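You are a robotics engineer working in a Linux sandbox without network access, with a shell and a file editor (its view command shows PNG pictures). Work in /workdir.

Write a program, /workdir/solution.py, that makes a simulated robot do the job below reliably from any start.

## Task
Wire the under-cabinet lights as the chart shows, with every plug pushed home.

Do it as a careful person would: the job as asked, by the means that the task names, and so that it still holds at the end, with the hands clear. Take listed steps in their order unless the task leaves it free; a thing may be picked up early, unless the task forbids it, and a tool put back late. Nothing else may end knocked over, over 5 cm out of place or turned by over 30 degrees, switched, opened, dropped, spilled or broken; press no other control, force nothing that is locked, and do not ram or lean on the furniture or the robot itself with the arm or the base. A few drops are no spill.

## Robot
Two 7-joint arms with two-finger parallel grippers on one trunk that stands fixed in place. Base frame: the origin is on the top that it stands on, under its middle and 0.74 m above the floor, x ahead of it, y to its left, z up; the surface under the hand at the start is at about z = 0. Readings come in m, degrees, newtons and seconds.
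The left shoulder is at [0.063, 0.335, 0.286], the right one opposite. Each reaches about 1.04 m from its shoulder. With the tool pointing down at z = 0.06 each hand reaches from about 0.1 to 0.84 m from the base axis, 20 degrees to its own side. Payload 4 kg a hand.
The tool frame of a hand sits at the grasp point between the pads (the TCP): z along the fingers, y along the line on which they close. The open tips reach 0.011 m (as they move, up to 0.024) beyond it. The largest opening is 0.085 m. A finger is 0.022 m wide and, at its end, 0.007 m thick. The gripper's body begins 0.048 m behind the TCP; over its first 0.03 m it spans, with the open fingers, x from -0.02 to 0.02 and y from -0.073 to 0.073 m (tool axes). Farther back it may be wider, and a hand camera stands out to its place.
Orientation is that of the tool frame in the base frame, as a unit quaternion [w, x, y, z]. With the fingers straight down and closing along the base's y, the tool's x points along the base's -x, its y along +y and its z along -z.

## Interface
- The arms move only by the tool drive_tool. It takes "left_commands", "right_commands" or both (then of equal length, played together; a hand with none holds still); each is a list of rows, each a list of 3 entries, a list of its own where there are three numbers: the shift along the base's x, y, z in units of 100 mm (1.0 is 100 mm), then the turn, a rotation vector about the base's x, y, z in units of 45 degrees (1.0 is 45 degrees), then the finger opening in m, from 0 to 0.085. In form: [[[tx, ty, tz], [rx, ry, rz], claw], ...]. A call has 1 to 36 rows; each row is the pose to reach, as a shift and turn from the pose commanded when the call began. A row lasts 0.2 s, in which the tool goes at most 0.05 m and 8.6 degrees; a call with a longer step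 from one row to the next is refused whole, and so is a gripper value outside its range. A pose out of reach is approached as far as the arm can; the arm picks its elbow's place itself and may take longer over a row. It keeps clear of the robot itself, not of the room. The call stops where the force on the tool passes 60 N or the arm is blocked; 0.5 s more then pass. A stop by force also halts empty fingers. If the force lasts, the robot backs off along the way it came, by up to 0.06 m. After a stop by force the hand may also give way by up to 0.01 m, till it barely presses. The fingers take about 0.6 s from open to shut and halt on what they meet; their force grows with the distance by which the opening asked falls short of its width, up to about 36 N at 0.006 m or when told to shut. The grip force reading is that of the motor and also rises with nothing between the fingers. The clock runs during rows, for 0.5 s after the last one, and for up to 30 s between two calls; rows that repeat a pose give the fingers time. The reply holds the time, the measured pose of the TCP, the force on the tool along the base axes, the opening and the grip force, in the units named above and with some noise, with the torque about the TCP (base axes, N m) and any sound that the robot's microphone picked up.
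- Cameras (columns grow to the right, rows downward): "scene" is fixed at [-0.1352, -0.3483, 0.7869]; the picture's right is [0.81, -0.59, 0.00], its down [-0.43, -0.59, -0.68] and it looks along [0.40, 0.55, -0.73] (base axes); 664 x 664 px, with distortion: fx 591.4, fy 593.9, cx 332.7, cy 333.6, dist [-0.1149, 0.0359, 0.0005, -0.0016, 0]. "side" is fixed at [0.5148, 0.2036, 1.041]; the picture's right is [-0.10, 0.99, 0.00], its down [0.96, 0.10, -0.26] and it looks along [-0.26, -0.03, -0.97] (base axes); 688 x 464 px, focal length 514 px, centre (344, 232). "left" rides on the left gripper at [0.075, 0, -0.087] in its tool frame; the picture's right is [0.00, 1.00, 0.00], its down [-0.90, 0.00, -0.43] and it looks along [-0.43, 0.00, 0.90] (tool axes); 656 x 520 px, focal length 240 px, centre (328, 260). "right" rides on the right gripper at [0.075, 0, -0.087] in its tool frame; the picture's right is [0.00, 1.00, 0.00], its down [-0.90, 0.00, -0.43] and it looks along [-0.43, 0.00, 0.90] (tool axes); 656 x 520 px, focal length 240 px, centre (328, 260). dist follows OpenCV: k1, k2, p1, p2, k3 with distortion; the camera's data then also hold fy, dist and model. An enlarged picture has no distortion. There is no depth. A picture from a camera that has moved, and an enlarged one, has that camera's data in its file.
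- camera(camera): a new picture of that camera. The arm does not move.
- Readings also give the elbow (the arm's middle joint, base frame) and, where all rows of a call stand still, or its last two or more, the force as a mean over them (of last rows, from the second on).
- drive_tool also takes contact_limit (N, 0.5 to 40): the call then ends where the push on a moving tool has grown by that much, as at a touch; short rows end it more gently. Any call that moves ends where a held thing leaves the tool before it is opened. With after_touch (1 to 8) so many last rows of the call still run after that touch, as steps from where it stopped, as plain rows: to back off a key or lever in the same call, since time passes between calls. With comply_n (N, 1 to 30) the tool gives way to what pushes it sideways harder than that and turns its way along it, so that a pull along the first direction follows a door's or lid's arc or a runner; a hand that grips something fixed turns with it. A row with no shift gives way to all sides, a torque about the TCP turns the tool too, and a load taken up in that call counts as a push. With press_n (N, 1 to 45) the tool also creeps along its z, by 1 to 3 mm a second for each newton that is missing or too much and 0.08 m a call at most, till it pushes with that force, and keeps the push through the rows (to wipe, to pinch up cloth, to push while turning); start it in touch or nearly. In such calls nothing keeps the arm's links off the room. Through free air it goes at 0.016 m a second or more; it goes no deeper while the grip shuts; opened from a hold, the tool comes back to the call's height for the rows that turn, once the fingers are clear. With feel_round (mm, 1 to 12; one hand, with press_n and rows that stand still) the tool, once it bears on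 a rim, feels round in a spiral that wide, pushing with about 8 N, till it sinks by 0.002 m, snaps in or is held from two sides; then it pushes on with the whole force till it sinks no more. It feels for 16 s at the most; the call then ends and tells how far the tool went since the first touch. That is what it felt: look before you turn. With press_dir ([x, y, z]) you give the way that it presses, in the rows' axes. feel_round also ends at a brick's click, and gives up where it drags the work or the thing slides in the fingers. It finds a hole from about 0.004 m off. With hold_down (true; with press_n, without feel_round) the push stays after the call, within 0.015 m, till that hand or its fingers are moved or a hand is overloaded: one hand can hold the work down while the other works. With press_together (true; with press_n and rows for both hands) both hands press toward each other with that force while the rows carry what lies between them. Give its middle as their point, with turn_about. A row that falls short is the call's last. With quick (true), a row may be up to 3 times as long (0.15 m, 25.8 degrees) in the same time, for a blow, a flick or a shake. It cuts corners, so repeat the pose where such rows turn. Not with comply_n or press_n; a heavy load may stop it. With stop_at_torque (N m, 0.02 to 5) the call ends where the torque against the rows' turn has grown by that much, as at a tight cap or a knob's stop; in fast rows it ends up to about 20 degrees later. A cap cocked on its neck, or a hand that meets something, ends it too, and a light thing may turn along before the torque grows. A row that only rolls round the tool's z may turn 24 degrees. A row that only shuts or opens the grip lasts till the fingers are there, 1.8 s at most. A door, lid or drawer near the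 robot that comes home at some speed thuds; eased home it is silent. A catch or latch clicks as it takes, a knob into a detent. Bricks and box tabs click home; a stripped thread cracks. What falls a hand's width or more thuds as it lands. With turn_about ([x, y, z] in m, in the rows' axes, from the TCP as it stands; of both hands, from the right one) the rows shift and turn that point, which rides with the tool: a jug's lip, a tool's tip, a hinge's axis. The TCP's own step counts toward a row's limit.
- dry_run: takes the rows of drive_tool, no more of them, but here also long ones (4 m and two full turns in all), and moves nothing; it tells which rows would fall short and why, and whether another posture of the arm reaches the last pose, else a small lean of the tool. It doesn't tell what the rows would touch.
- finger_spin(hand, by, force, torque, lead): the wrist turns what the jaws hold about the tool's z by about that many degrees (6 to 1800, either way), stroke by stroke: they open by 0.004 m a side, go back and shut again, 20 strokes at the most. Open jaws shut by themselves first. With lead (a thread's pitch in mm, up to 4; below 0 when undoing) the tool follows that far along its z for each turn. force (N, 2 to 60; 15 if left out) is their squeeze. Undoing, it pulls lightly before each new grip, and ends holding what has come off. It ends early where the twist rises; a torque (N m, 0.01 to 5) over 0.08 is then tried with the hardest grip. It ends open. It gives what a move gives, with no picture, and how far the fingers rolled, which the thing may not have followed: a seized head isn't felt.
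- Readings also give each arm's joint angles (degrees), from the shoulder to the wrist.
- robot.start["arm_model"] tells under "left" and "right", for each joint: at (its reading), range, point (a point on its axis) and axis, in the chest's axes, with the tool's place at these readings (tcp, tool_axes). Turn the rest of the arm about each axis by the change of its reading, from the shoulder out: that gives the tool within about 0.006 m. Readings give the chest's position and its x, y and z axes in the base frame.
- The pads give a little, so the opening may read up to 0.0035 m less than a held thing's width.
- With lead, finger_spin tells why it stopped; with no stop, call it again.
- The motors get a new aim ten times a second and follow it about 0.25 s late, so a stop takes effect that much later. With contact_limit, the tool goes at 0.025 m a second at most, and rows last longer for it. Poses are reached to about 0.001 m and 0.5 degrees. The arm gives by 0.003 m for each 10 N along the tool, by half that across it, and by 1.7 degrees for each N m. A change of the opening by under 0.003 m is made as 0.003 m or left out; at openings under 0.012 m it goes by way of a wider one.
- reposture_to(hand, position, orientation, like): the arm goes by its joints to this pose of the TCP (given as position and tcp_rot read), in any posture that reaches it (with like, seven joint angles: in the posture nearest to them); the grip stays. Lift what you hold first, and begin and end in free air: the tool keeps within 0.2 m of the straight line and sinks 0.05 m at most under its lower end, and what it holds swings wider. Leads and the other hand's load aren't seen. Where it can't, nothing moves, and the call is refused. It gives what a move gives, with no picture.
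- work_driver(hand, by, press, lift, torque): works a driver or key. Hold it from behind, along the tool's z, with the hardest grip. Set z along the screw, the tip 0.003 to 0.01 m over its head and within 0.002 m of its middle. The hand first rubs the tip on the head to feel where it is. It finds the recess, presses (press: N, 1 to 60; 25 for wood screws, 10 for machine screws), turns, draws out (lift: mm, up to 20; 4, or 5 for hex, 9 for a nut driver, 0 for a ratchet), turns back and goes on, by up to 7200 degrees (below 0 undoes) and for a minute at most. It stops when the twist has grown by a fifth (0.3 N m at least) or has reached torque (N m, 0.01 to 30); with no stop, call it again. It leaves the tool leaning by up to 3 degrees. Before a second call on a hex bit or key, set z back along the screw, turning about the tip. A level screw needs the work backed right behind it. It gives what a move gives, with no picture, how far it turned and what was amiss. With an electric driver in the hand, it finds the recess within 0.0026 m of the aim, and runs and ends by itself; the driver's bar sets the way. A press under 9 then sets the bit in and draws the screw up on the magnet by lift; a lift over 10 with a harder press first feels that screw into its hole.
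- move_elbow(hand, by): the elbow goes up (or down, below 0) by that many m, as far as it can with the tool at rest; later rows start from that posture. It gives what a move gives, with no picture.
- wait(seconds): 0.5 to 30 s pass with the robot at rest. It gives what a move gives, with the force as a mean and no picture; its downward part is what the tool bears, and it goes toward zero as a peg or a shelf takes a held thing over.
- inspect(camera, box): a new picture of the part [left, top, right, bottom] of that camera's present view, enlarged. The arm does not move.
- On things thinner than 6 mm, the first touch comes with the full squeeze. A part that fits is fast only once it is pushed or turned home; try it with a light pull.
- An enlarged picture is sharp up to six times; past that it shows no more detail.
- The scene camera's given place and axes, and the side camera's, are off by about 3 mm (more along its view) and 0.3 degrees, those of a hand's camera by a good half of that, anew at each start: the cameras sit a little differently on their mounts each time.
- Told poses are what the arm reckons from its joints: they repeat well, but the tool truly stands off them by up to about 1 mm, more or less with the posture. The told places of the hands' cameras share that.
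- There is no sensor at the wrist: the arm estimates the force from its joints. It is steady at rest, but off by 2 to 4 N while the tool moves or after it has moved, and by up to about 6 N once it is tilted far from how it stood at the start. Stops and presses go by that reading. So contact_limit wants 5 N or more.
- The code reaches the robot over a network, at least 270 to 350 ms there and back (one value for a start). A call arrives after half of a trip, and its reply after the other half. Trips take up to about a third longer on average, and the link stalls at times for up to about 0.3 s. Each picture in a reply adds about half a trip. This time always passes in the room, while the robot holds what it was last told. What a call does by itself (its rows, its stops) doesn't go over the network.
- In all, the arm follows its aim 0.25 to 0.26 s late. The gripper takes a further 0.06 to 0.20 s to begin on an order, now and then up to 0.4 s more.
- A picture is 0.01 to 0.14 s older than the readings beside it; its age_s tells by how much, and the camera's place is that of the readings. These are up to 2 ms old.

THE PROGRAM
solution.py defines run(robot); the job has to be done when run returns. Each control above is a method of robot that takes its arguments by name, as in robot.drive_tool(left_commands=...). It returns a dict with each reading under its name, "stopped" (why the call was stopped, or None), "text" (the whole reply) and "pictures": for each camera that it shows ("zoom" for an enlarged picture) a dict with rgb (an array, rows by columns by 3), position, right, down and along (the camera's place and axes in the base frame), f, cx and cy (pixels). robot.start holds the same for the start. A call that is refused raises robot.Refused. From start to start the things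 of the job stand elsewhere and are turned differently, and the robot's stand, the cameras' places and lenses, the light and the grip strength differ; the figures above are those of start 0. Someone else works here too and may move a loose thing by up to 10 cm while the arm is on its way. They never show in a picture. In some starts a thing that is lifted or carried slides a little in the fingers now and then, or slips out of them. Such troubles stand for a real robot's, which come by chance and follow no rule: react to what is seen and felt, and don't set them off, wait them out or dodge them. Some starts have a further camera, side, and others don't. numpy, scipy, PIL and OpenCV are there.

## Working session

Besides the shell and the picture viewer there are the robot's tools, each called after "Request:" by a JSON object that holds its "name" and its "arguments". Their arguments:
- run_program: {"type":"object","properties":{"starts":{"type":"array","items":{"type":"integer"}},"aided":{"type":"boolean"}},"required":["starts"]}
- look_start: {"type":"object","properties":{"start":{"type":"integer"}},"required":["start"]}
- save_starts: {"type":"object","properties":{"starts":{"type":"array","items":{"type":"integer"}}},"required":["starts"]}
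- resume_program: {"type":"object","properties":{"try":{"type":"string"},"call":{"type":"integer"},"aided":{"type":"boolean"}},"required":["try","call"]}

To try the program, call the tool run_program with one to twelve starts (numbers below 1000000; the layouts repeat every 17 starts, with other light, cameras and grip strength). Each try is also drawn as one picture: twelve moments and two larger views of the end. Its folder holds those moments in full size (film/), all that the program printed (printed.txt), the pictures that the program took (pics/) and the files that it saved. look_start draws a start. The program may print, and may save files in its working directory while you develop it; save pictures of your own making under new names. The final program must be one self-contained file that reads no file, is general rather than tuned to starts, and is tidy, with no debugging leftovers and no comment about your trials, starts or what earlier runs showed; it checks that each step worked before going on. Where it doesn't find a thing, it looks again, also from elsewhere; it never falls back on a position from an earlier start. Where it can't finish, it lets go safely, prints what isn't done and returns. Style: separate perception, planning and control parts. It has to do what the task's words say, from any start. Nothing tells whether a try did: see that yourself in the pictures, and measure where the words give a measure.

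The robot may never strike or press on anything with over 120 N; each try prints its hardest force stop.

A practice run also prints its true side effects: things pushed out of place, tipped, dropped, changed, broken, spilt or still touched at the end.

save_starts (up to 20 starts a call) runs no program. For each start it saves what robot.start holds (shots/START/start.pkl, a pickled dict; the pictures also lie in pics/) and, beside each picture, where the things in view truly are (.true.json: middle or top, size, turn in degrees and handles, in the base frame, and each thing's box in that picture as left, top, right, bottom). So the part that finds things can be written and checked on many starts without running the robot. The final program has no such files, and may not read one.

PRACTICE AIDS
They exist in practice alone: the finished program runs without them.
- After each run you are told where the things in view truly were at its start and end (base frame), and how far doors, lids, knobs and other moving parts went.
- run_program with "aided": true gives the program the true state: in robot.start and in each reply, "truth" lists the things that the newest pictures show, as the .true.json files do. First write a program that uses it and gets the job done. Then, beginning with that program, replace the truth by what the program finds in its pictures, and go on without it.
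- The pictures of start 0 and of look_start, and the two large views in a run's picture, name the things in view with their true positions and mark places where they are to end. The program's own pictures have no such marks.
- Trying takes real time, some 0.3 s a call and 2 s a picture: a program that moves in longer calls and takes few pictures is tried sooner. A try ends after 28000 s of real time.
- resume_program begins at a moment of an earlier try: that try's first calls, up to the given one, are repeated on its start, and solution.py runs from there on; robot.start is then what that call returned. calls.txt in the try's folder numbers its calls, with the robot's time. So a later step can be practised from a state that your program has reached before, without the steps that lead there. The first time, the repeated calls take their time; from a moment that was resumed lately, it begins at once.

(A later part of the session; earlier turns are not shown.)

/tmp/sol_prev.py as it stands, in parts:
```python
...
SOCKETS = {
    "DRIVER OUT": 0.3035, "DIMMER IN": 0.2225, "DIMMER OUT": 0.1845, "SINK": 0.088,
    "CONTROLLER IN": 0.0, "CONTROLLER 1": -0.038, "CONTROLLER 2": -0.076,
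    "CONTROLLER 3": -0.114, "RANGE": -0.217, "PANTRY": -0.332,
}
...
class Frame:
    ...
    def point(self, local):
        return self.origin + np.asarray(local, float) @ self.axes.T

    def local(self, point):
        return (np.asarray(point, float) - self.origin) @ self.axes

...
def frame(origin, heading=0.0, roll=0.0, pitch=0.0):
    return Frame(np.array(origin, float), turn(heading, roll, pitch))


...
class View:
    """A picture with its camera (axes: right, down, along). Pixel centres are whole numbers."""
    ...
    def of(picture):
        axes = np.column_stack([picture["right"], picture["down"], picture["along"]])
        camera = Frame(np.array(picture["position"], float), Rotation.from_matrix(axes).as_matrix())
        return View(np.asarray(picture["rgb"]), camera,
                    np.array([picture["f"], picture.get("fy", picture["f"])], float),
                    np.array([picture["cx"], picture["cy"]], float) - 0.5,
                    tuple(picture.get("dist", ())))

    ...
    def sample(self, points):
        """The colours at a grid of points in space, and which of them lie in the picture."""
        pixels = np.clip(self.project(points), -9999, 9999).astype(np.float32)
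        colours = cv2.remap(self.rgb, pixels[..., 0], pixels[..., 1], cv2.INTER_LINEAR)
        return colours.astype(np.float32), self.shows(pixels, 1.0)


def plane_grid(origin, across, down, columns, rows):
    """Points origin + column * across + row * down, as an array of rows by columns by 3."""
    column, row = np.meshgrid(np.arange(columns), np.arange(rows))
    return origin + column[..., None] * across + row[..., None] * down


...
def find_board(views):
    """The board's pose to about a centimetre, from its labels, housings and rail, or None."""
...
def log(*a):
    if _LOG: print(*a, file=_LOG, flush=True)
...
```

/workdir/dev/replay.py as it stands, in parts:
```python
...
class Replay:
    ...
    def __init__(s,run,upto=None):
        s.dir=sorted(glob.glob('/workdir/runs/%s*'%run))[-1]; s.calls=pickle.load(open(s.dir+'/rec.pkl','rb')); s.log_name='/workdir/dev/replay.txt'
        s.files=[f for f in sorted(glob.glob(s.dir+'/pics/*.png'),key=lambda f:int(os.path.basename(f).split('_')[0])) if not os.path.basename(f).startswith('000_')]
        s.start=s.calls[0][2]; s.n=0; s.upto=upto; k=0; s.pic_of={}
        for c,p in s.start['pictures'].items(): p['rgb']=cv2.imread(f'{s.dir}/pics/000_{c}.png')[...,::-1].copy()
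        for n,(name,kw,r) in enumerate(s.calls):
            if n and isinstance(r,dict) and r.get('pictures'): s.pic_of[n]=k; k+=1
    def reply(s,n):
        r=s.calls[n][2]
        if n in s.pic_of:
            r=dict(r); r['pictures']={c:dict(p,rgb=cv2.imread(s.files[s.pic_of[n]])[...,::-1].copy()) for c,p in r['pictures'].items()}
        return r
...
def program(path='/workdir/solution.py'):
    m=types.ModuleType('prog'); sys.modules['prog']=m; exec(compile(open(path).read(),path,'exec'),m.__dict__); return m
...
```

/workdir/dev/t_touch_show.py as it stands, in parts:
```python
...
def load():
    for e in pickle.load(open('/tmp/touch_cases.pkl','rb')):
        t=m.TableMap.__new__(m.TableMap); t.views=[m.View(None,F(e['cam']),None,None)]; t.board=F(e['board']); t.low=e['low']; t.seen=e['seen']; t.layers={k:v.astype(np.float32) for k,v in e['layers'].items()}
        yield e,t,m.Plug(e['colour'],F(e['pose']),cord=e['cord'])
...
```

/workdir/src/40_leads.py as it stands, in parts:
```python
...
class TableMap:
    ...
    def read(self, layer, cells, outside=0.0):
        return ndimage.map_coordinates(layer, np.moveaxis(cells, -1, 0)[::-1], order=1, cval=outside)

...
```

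View /workdir/dev/m0.png

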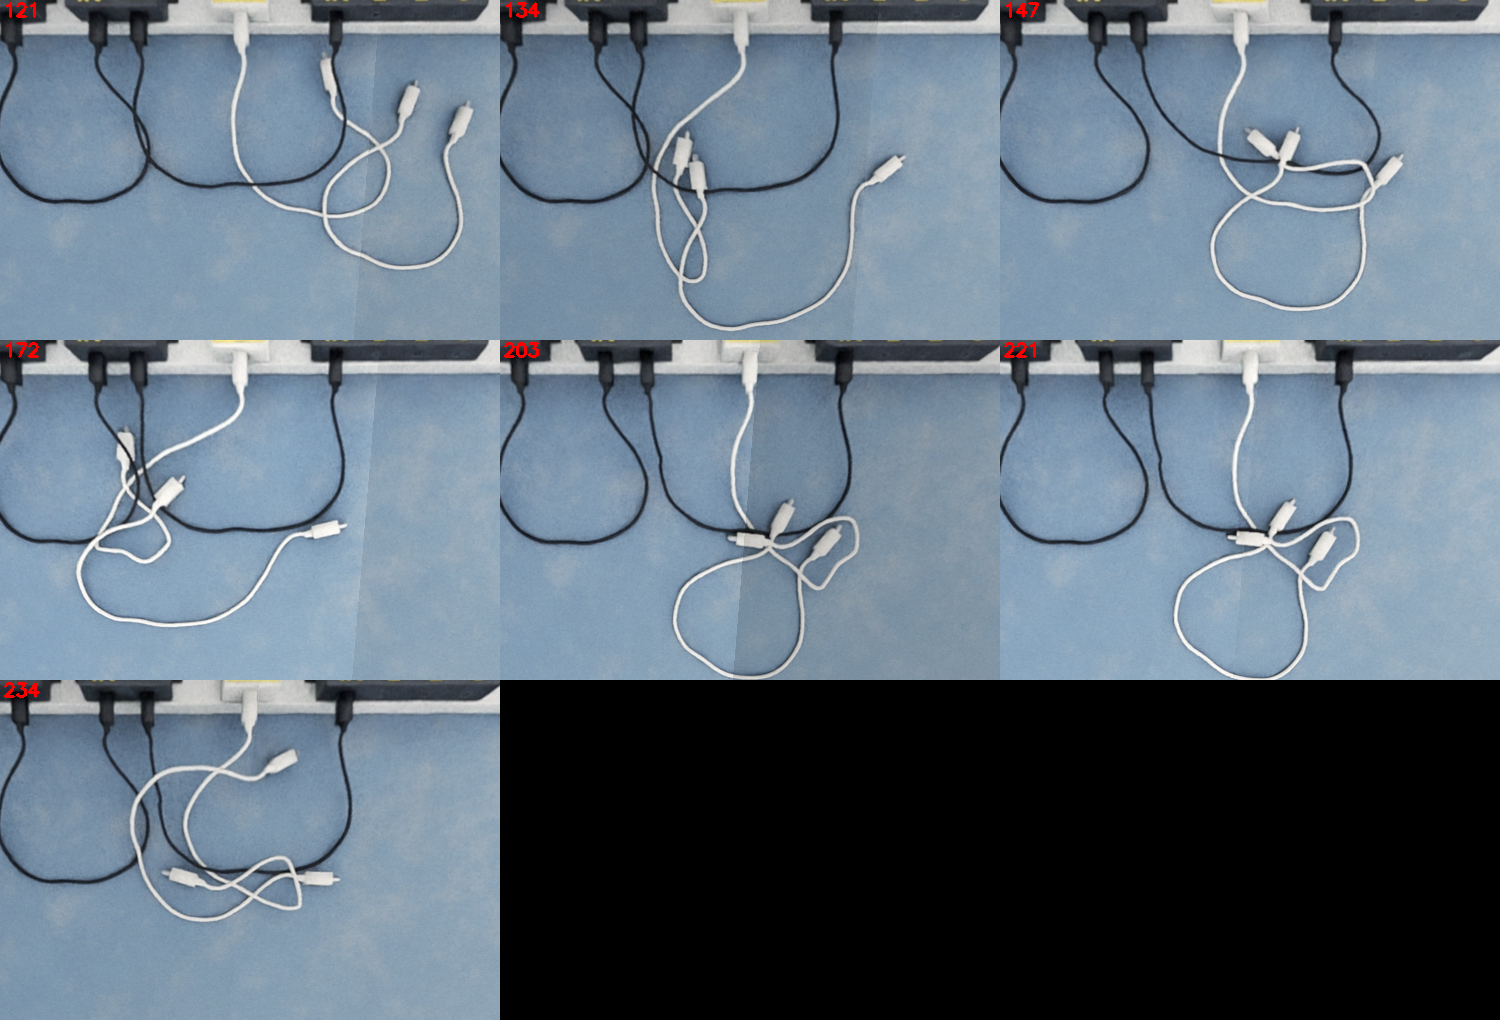

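```bash
cd /workdir && grep -B1 "^read_chart" runs/027_start6129/log.txt | cut -c1-200; cd dev; python3 - <<'EOF'
import replay, cv2, numpy as np
m=replay.program(); R=replay.Replay('027_start6129')
ims=[]
for c in ('scene',):
    ims.append(R.start['pictures'][c]['rgb'][...,::-1])
n=[k for k in R.pic_of if k<25][-1]
z=R.reply(n)['pictures']['zoom']['rgb'][::-1,::-1,::-1]
z=cv2.resize(z,None,fx=664/z.shape[0],fy=664/z.shape[0])
cv2.imwrite('m0.png',np.hstack([ims[0],z]))
EOF
```

```text
   #23 pic8 inspect {'camera': 'right', 'box': [83, 0, 578, 393]}
read_chart [1.8s] [('DRIVER OUT', 'DIMMER IN'), ('DIMMER OUT', 'CONTROLLER IN'), ('CONTROLLER 3', 'SINK'), ('CONTROLLER 1', 'RANGE'), ('CONTROLLER 2', 'PANTRY')]
```

View /workdir/dev/m0.png

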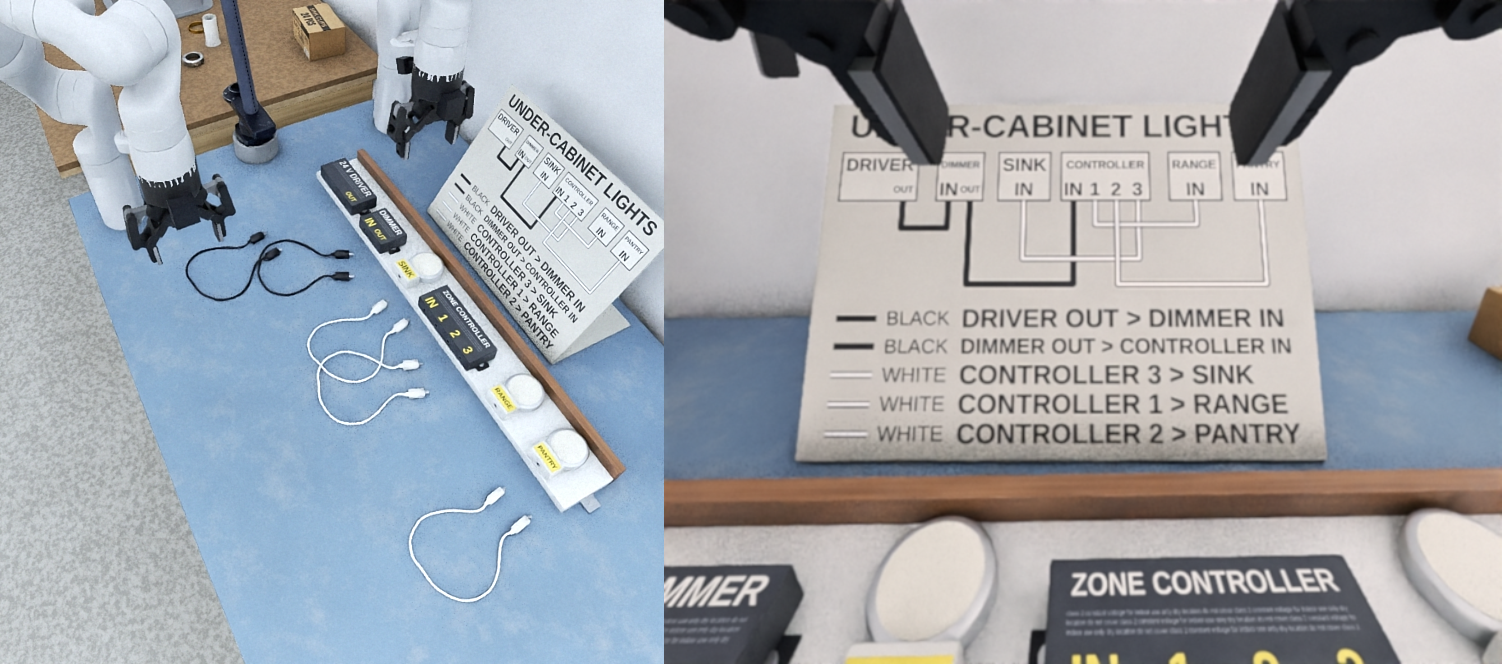

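```bash
cd /workdir/dev && ls ../shots/0 ../shots/0/pics | head -20; python3 - <<'EOF'
import replay, cv2, numpy as np, glob, pickle
m=replay.program(); tiles=[]
def loop(link,h):
    a,b=(np.array([-m.PLUG_TAIL,m.SOCKETS[e]]) for e in link)
    t=np.linspace(0,1,41)[:,None]; d=np.array([-h,0])
    return (1-t)**3*a+3*t*(1-t)**2*(a+d)+3*t*t*(1-t)*(b+d)+t**3*b
links=[('DRIVER OUT','DIMMER IN'),('DIMMER OUT','CONTROLLER IN'),('CONTROLLER 3','SINK'),('CONTROLLER 1','RANGE'),('CONTROLLER 2','PANTRY')]
def shape(link):
    ys=[m.SOCKETS[e] for e in link]; span=abs(ys[0]-ys[1]); s=np.linspace(0,1,81)
    best=None
    for bulge in np.linspace(-1,1.5,101):
        ang=np.pi*s-bulge*np.sin(2*np.pi*s)
        p=np.cumsum(np.column_stack([-np.cos(ang),np.sin(ang)]),axis=0)*0.395/81
        if best is None or abs(p[-1,1]-span)<best[0]: best=(abs(p[-1,1]-span),p)
    return best[1]+[-m.PLUG_TAIL,min(ys)]
for run in ['027_start6122','027_start6126','027_start6127','027_start6130','027_start6133','027_start6136']:
    R=replay.Replay(run); txt=open(R.dir+'/log.txt').read()
    o=[l for l in txt.split('\n') if l.startswith('calibrate')][-1]; o=np.array([float(x) for x in o[o.rindex('[')+1:-1].split()])
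    board=m.frame(o,90 if o[0]>0.5 else 0)
    ns=[k for k in R.pic_of if R.calls[k][1].get('box',[9,9]) in ([0,0,370,293],[286,0,656,293])][-2:]
    g=m.plane_grid(board.point([0.02,0.4,0.003]),-board.axes[:,1]*0.001,-board.axes[:,0]*0.001,780,260); im=np.zeros((260,780,3),np.uint8)
    for k in ns:
        c,s=m.View.of(R.reply(k)['pictures']['zoom']).sample(g); im[s]=c[s][:,::-1]
    for l in links[:4]:
        for p in shape(l)[::2]: cv2.circle(im,(int((0.4-p[1])*1000),int((0.02-p[0])*1000)),1,(0,0,255),-1)
    tiles.append(im)
cv2.imwrite('m0.png',np.vstack([np.hstack(tiles[i:i+2]) for i in range(0,6,2)]))
EOF
```

```text
../shots/0:
pics
start.pkl

../shots/0/pics:
000_left.json
000_left.png
000_left.true.json
000_right.json
000_right.png
000_right.true.json
000_scene.json
000_scene.png
000_scene.true.json
000_side.json
000_side.png
000_side.true.json
```

View /workdir/dev/m0.png

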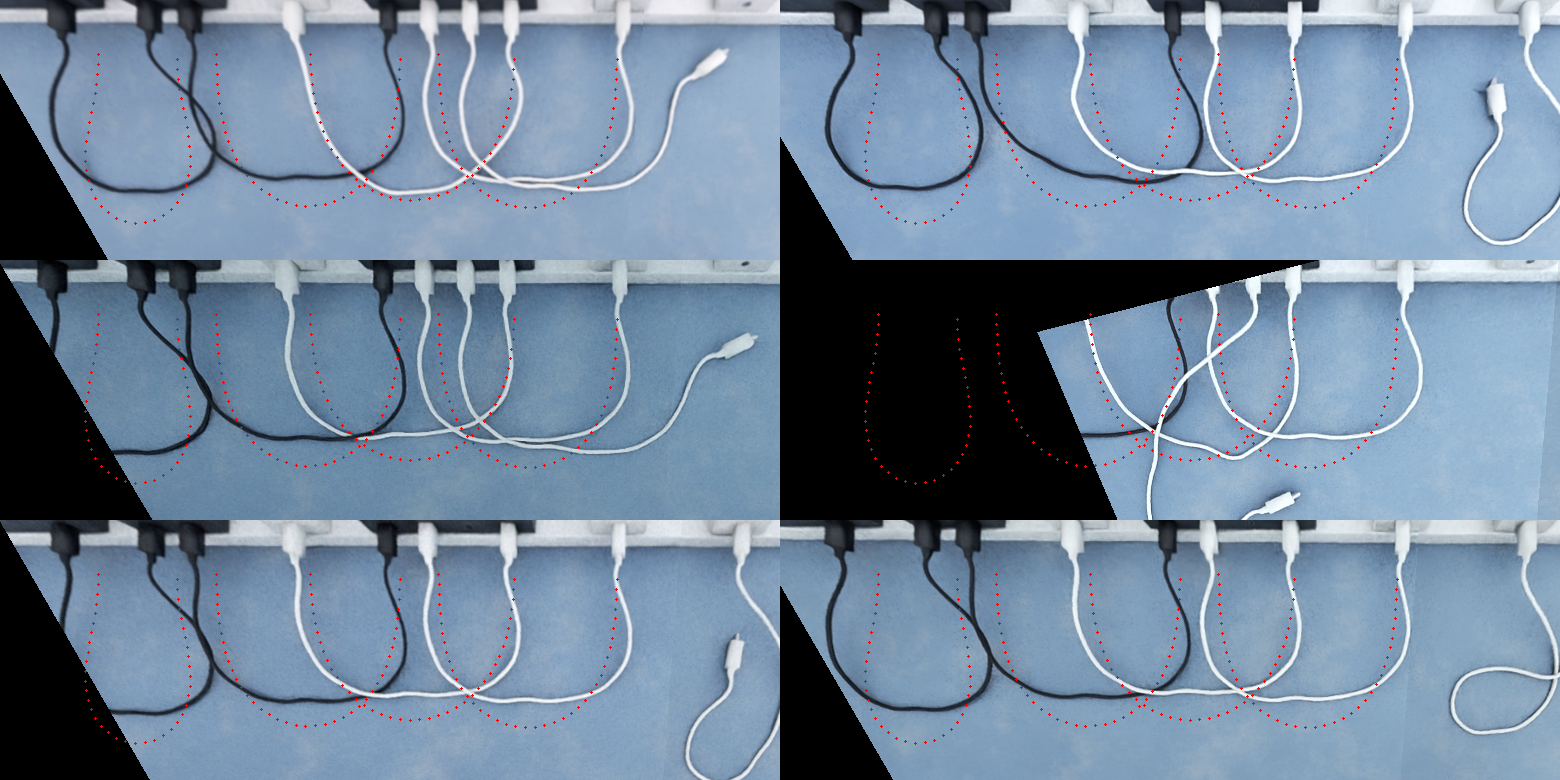

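```bash
cd /workdir/dev && cat > t_order.py <<'EOF'
import replay, numpy as np, json, glob, itertools
m=replay.program(); np.set_printoptions(precision=3,suppress=True,linewidth=200)
links=[('DRIVER OUT','DIMMER IN'),('DIMMER OUT','CONTROLLER IN'),('CONTROLLER 3','SINK'),('CONTROLLER 1','RANGE'),('CONTROLLER 2','PANTRY')]
def shape(link):
    ys=[m.SOCKETS[e] for e in link]; s=(np.arange(80)+0.5)/80
    ang=np.pi*s-np.linspace(-1,1.5,101)[:,None]*np.sin(2*np.pi*s)-0.38*np.sin(4*np.pi*s)
    p=np.cumsum(np.stack([-np.cos(ang),np.sin(ang)],-1),axis=1)*0.395/80
    return p[np.argmin(abs(p[:,-1,1]-np.ptp(ys)))]+[-m.PLUG_TAIL,min(ys)]
U=[shape(l) for l in links]; print([ (u[:,0].min().round(3),(u[:,1].max()-max(m.SOCKETS[e] for e in l)).round(3)) for u,l in zip(U,links)])
import pickle
for L in range(17):
    st=pickle.load(open(f'../shots/{L}/start.pkl','rb'))
    board=m.find_board([m.View.of(p) for p in st['pictures'].values()])
    T={}
    for f in glob.glob(f'../shots/{L}/pics/*.true.json'):
        d=json.load(open(f)); d=d if isinstance(d,list) else d.get('things',d.get('truth'))
        for t in d:
            if 'plug' in t['name']: T[tuple(np.round(t['centre'],3))]=t['name']
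    P=sorted(((n[0],board.local(np.array(c))[:2]) for c,n in T.items()),key=lambda e:(e[0],-e[1][1]))
    if len(P)!=10: print(L,'only',len(P)); continue
    leads=[[P[2*i][1],P[2*i+1][1]] for i in range(5)]
    D=np.array([[[np.linalg.norm(u-p,axis=1).min() for p in lead] for lead in leads] for u in U])
    H=np.exp(-(D/0.022)**2).sum(-1); np.fill_diagonal(H,0)
    cost=lambda o:sum(H[a,b]+0.02*(a>b) for a,b in itertools.combinations(o,2))
    best=min(itertools.permutations(range(5)),key=cost)
    print(L,'chart %.2f'%cost(range(5)),[(a,b,(D[a,b]*1000).round().astype(int).tolist()) for a,b in itertools.combinations(range(5),2) if H[a,b]>0.25],'| best %.2f'%cost(best),best,[(a,b,(D[a,b]*1000).round().astype(int).tolist()) for a,b in itertools.combinations(best,2) if H[a,b]>0.25])
EOF
python3 t_order.py; cd ..; for r in runs/020* runs/027*; do n=${r##*start}; echo -n "L$((n%17)):"; awk '/^plan_transfer.*->/{printf "%s%s", (t?"("t")":""), " " ; t=0} /^plan_(tug|relay)/&&!/none/{t++} /^push_home.*True/{k++; printf "%d", k}' $r/log.txt; echo; done | sort -V
```

```text
[(np.float64(-0.179), np.float64(0.032)), (np.float64(-0.157), np.float64(0.008)), (np.float64(-0.152), np.float64(0.004)), (np.float64(-0.16), np.float64(0.007)), (np.float64(-0.129), np.float64(-0.0))]
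0 chart 1.49 [(1, 2, [2, 51]), (2, 3, [19, 79])] | best 0.96 (0, 3, 2, 1, 4) [(3, 2, [31, 24]), (2, 1, [31, 24])]
1 chart 1.60 [(1, 2, [15, 65]), (2, 3, [4, 47])] | best 1.15 (0, 1, 3, 2, 4) [(1, 2, [15, 65]), (3, 2, [20, 35])]
2 chart 0.54 [(2, 3, [18, 73])] | best 0.48 (0, 1, 3, 2, 4) [(3, 2, [20, 72])]
3 chart 0.44 [(1, 2, [26, 29])] | best 0.44 (0, 1, 2, 3, 4) [(1, 2, [26, 29])]
4 chart 1.35 [(1, 2, [53, 2])] | best 0.29 (2, 1, 0, 3, 4) []
5 chart 1.94 [(1, 2, [5, 60]), (2, 3, [4, 51])] | best 1.50 (0, 1, 3, 2, 4) [(1, 2, [5, 60]), (3, 2, [20, 36])]
6 chart 1.07 [(0, 1, [1, 43])] | best 0.06 (2, 1, 0, 3, 4) []
7 chart 2.08 [(0, 1, [4, 58]), (1, 2, [23, 33]), (2, 3, [14, 65])] | best 0.73 (2, 1, 0, 3, 4) [(2, 3, [14, 65])]
8 chart 0.71 [(0, 1, [13, 64])] | best 0.07 (1, 0, 2, 3, 4) []
9 chart 2.44 [(0, 1, [14, 46]), (1, 2, [64, 8]), (2, 3, [42, 8])] | best 0.13 (3, 2, 1, 0, 4) []
10 chart 1.81 [(1, 2, [36, 16]), (2, 3, [7, 26])] | best 1.52 (0, 1, 3, 2, 4) [(1, 2, [36, 16]), (3, 2, [63, 10])]
11 chart 1.22 [(1, 2, [23, 78]), (2, 3, [10, 46])] | best 1.12 (1, 0, 3, 2, 4) [(1, 2, [23, 78]), (3, 2, [12, 44])]
12 chart 0.85 [(1, 2, [21, 75]), (2, 3, [25, 30])] | best 0.85 (0, 1, 2, 3, 4) [(1, 2, [21, 75]), (2, 3, [25, 30])]
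13 chart 0.82 [(1, 2, [26, 81]), (2, 3, [21, 76])] | best 0.48 (2, 1, 0, 3, 4) [(2, 3, [21, 76])]
14 chart 1.30 [(0, 1, [24, 78]), (1, 2, [2, 54])] | best 0.07 (2, 1, 0, 3, 4) []
15 chart 0.64 [(1, 2, [30, 27])] | best 0.42 (0, 2, 1, 3, 4) []
16 chart 1.84 [(0, 1, [9, 64]), (1, 2, [1, 55])] | best 0.07 (2, 1, 0, 3, 4) []
L0: 1 2 3 4 5(1) 6 7(1) 8 9 10
L1: 1 2 3 4 5 6 7(1) 8 9 10
L2: 1 2 3 4 5 6 7(1) 8 9 10
L3: 1 2 3 4 5 6 7 8 9 10
L4: 1 2 3 4 5(1) 6 7 8 9(1) 10
L5: 1 2 3 4 5(3) 6 7 8 9 10
L6: 1(2) 2 3 4 5(2) 6 7 8 9 10
L7: 1 2 3(2) 4 5 6 7 8 9 10
L8: 1 2 3 4 5 6 7 8 9 10
L9: 1 2 3 4 5(5) 6 7(1) 8(2) 9 10
L9: 1 2 3 4 5(10) 6 7(1) 8(2) 9 10
L10: 1 2 3 4 5 (1) 6 7(1) 8 9(1) 10
L10: 1 2 3 4 5(1) 6 7(1) 8 9(2) 10
L11: 1 2 3 4 5 6 7(1) 8(2) 9(2) 10
L11: 1 2 3 4 5(4) 6 7 8(2) 9(2) 10
L12: 1 2 3 4 5(1) 6 7(1) 8 9 10
L13: 1 2(2) 3(2) 4 5 6 7 8 9 10
L14: 1 2 3 4 5(2) 6 7 8 9 10
L15: 1 2 3 4(2) 5 6 7 8 9 10
L16: 1 2 3(1) 4 5(1) 6 7 8 9(1) 10
```

```bash
cd /workdir && python3 - <<'EOF'
import glob,re
for f in sorted(glob.glob('runs/02[07]*/log.txt')+glob.glob('runs/019*/log.txt')):
    L=open(f).read().split('\n'); out=[]
    for i,l in enumerate(L):
        if "{'contact_limit': 6}" in l:
            seg=L[i:i+5]; rows=[s for s in seg if s.startswith('   #')]
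            z=lambda s: float(re.findall(r'\[\s*([-\d. e]+)\]',s)[0].split()[2]); pitch=float(re.findall(r'\[\s*([-\d. e]+)\]',rows[0])[1].split()[2])
            shut=next((s for s in rows[1:] if float(re.search(r' w ([-\d.]+)',s)[1])<0.012),None)
            if shut is None: continue
            w=float(re.search(r' w ([-\d.]+)',shut)[1]); fail=any('did not get the cord' in s for s in seg)
            out.append(f"p{pitch:.0f} z{z(shut)*1000:.1f} w{w*1000:.1f}{'' if 'TOUCH' in l or 'changed' in l else ' notouch'}{' FAIL' if fail else ''}")
    if out: print(f[5:18],' | '.join(out))
EOF
```

```text
019_start4082 p20 z27.7 w2.4
019_start4085 p0 z26.4 w0.0 FAIL | p-0 z25.4 w2.7
019_start4086 p-20 z27.0 w1.2 | p-0 z24.8 w2.8 | p0 z24.9 w2.5 | p-0 z25.3 w1.9
019_start4092 p-0 z29.4 w0.0 FAIL | p-0 z25.1 w2.9 | p20 z27.3 w1.5
019_start4093 p20 z27.4 w2.0 | p-0 z25.6 w0.0 FAIL
019_start4094 p20 z29.9 w0.0 FAIL | p20 z27.5 w1.6
019_start4095 p-0 z26.0 w2.9
019_start4096 p20 z27.7 w1.6 | p20 z27.3 w2.4 | p20 z27.7 w2.4 | p20 z27.7 w1.9
020_start5100 p20 z26.6 w2.3 | p-0 z24.2 w2.7
020_start5101 p20 z26.3 w1.9
020_start5104 p20 z26.3 w2.4 | p20 z26.4 w2.4
020_start5109 p0 z23.9 w2.9 | p0 z23.9 w2.9 | p-0 z23.7 w2.9 | p-0 z24.1 w2.9 | p-0 z23.9 w2.9 | p0 z23.7 w2.4 | p-48 z24.2 w2.0 notouch
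020_start5110 p-0 z23.8 w2.9 notouch | p0 z24.2 w2.5
020_start5111 p-35 z25.0 w2.3 notouch | p-0 z23.6 w2.9 notouch
020_start5112 p0 z24.3 w2.7 | p-0 z24.1 w2.7
020_start5115 p0 z24.2 w2.2
027_start6122 p-20 z27.4 w2.4
027_start6125 p-0 z27.7 w0.0 FAIL | p-0 z24.2 w2.7
027_start6126 p-20 z26.3 w2.0 | p-0 z23.4 w2.9 | p0 z24.2 w2.9 | p0 z24.1 w2.9
027_start6127 p20 z29.3 w0.0 FAIL | p20 z29.4 w0.8
027_start6129 p0 z23.5 w2.9 notouch | p0 z23.5 w3.2 notouch | p0 z23.4 w2.3 notouch | p0 z28.9 w0.0 FAIL | p-0 z23.8 w2.3 | p-0 z30.2 w0.0 FAIL | p-0 z23.5 w1.6 | p0 z23.8 w2.9 | p-35 z25.5 w2.0 notouch
027_start6130 p-0 z24.5 w2.9 | p-0 z24.5 w2.3 | p-0 z24.4 w2.9
027_start6131 p0 z28.1 w0.0 FAIL | p0 z24.3 w3.3 | p0 z24.4 w3.0 | p-35 z25.9 w2.2 | p-0 z24.2 w3.0 notouch
027_start6133 p20 z26.2 w2.5 | p20 z26.3 w0.0 FAIL | p20 z26.0 w2.5
027_start6134 p20 z29.6 w0.0 FAIL | p20 z26.5 w2.3
027_start6136 p-0 z24.2 w2.9 | p20 z27.3 w2.0 | p20 z28.8 w1.5
```

```bash
cd /workdir && ls && ls src dev runs | head -120 && cp -r src src_backup_027 && wc -l src/*
```

```text
dev
pics
runs
shots
solution.py
src
start0
dev:
a1.png
a2.png
b0.py
b1.py
build.sh
charts.pkl
e1.py
e2.py
e3.py
e4.py
e5.py
explib.py
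explib2.py
h2.pkl
hooks.py
joints.py
k0.py
lib.py
lint.py
m0.png
m1.png
m_006_start0_left.png
m_006_start0_right.png
m_006_start8_left.png
m_006_start8_right.png
m_006_start9_left.png
m_006_start9_right.png
mont.py
notouch.py
pics.py
poses0.pkl
replay.py
replay.txt
sabotage.py
seg.sh
short.py
show.py
spies.py
src_before_unplug
sum.sh
t_arm.py
t_board.py
t_body.py
t_c0.py
t_c1.py
t_c2.py
t_c3.py
t_c4.py
t_c5.py
t_c6.py
t_c7.py
t_con.py
t_crop.py
t_h2.py
t_h3.py
t_held.py
t_held_collect.py
t_held_dbg.py
t_held_eval.py
t_j.py
t_order.py
t_pinch.py
t_pinch2.py
t_pj.py
t_plan.py
t_push.py
t_relay.py
t_replan.py
t_survey.py
t_touch.py
t_touch_cnt.py
t_touch_collect.py
t_touch_diff.py
t_touch_eval.py
t_touch_miss.py
t_touch_show.py
util.py
x_push.py
x_push_l.py

runs:
002_start0
003_start0
004_start0
005_start9
006_start0
006_start8
006_start9
007_start0
008_start0
009_start13
009_start3
009_start8
009_start9
010_start10
010_start2
010_start25
010_start31
010_start33
010_start6
012_start1701
012_start1704
012_start1710
012_start1711
013_start1710
014_start1710
014_start2042
014_start2045
014_start2046
014_start2047
014_start2052
014_start2054
014_start2055
015_start2042
015_start2046
015_start3019
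016_start3019
017_start1710
018_start3009
    43 src/00_head.py
   160 src/10_geometry.py
   149 src/20_board.py
   175 src/30_plug.py
   342 src/40_leads.py
    94 src/50_chart.py
   540 src/60_plan.py
   202 src/70_hand.py
   375 src/80_job.py
  2080 total
```

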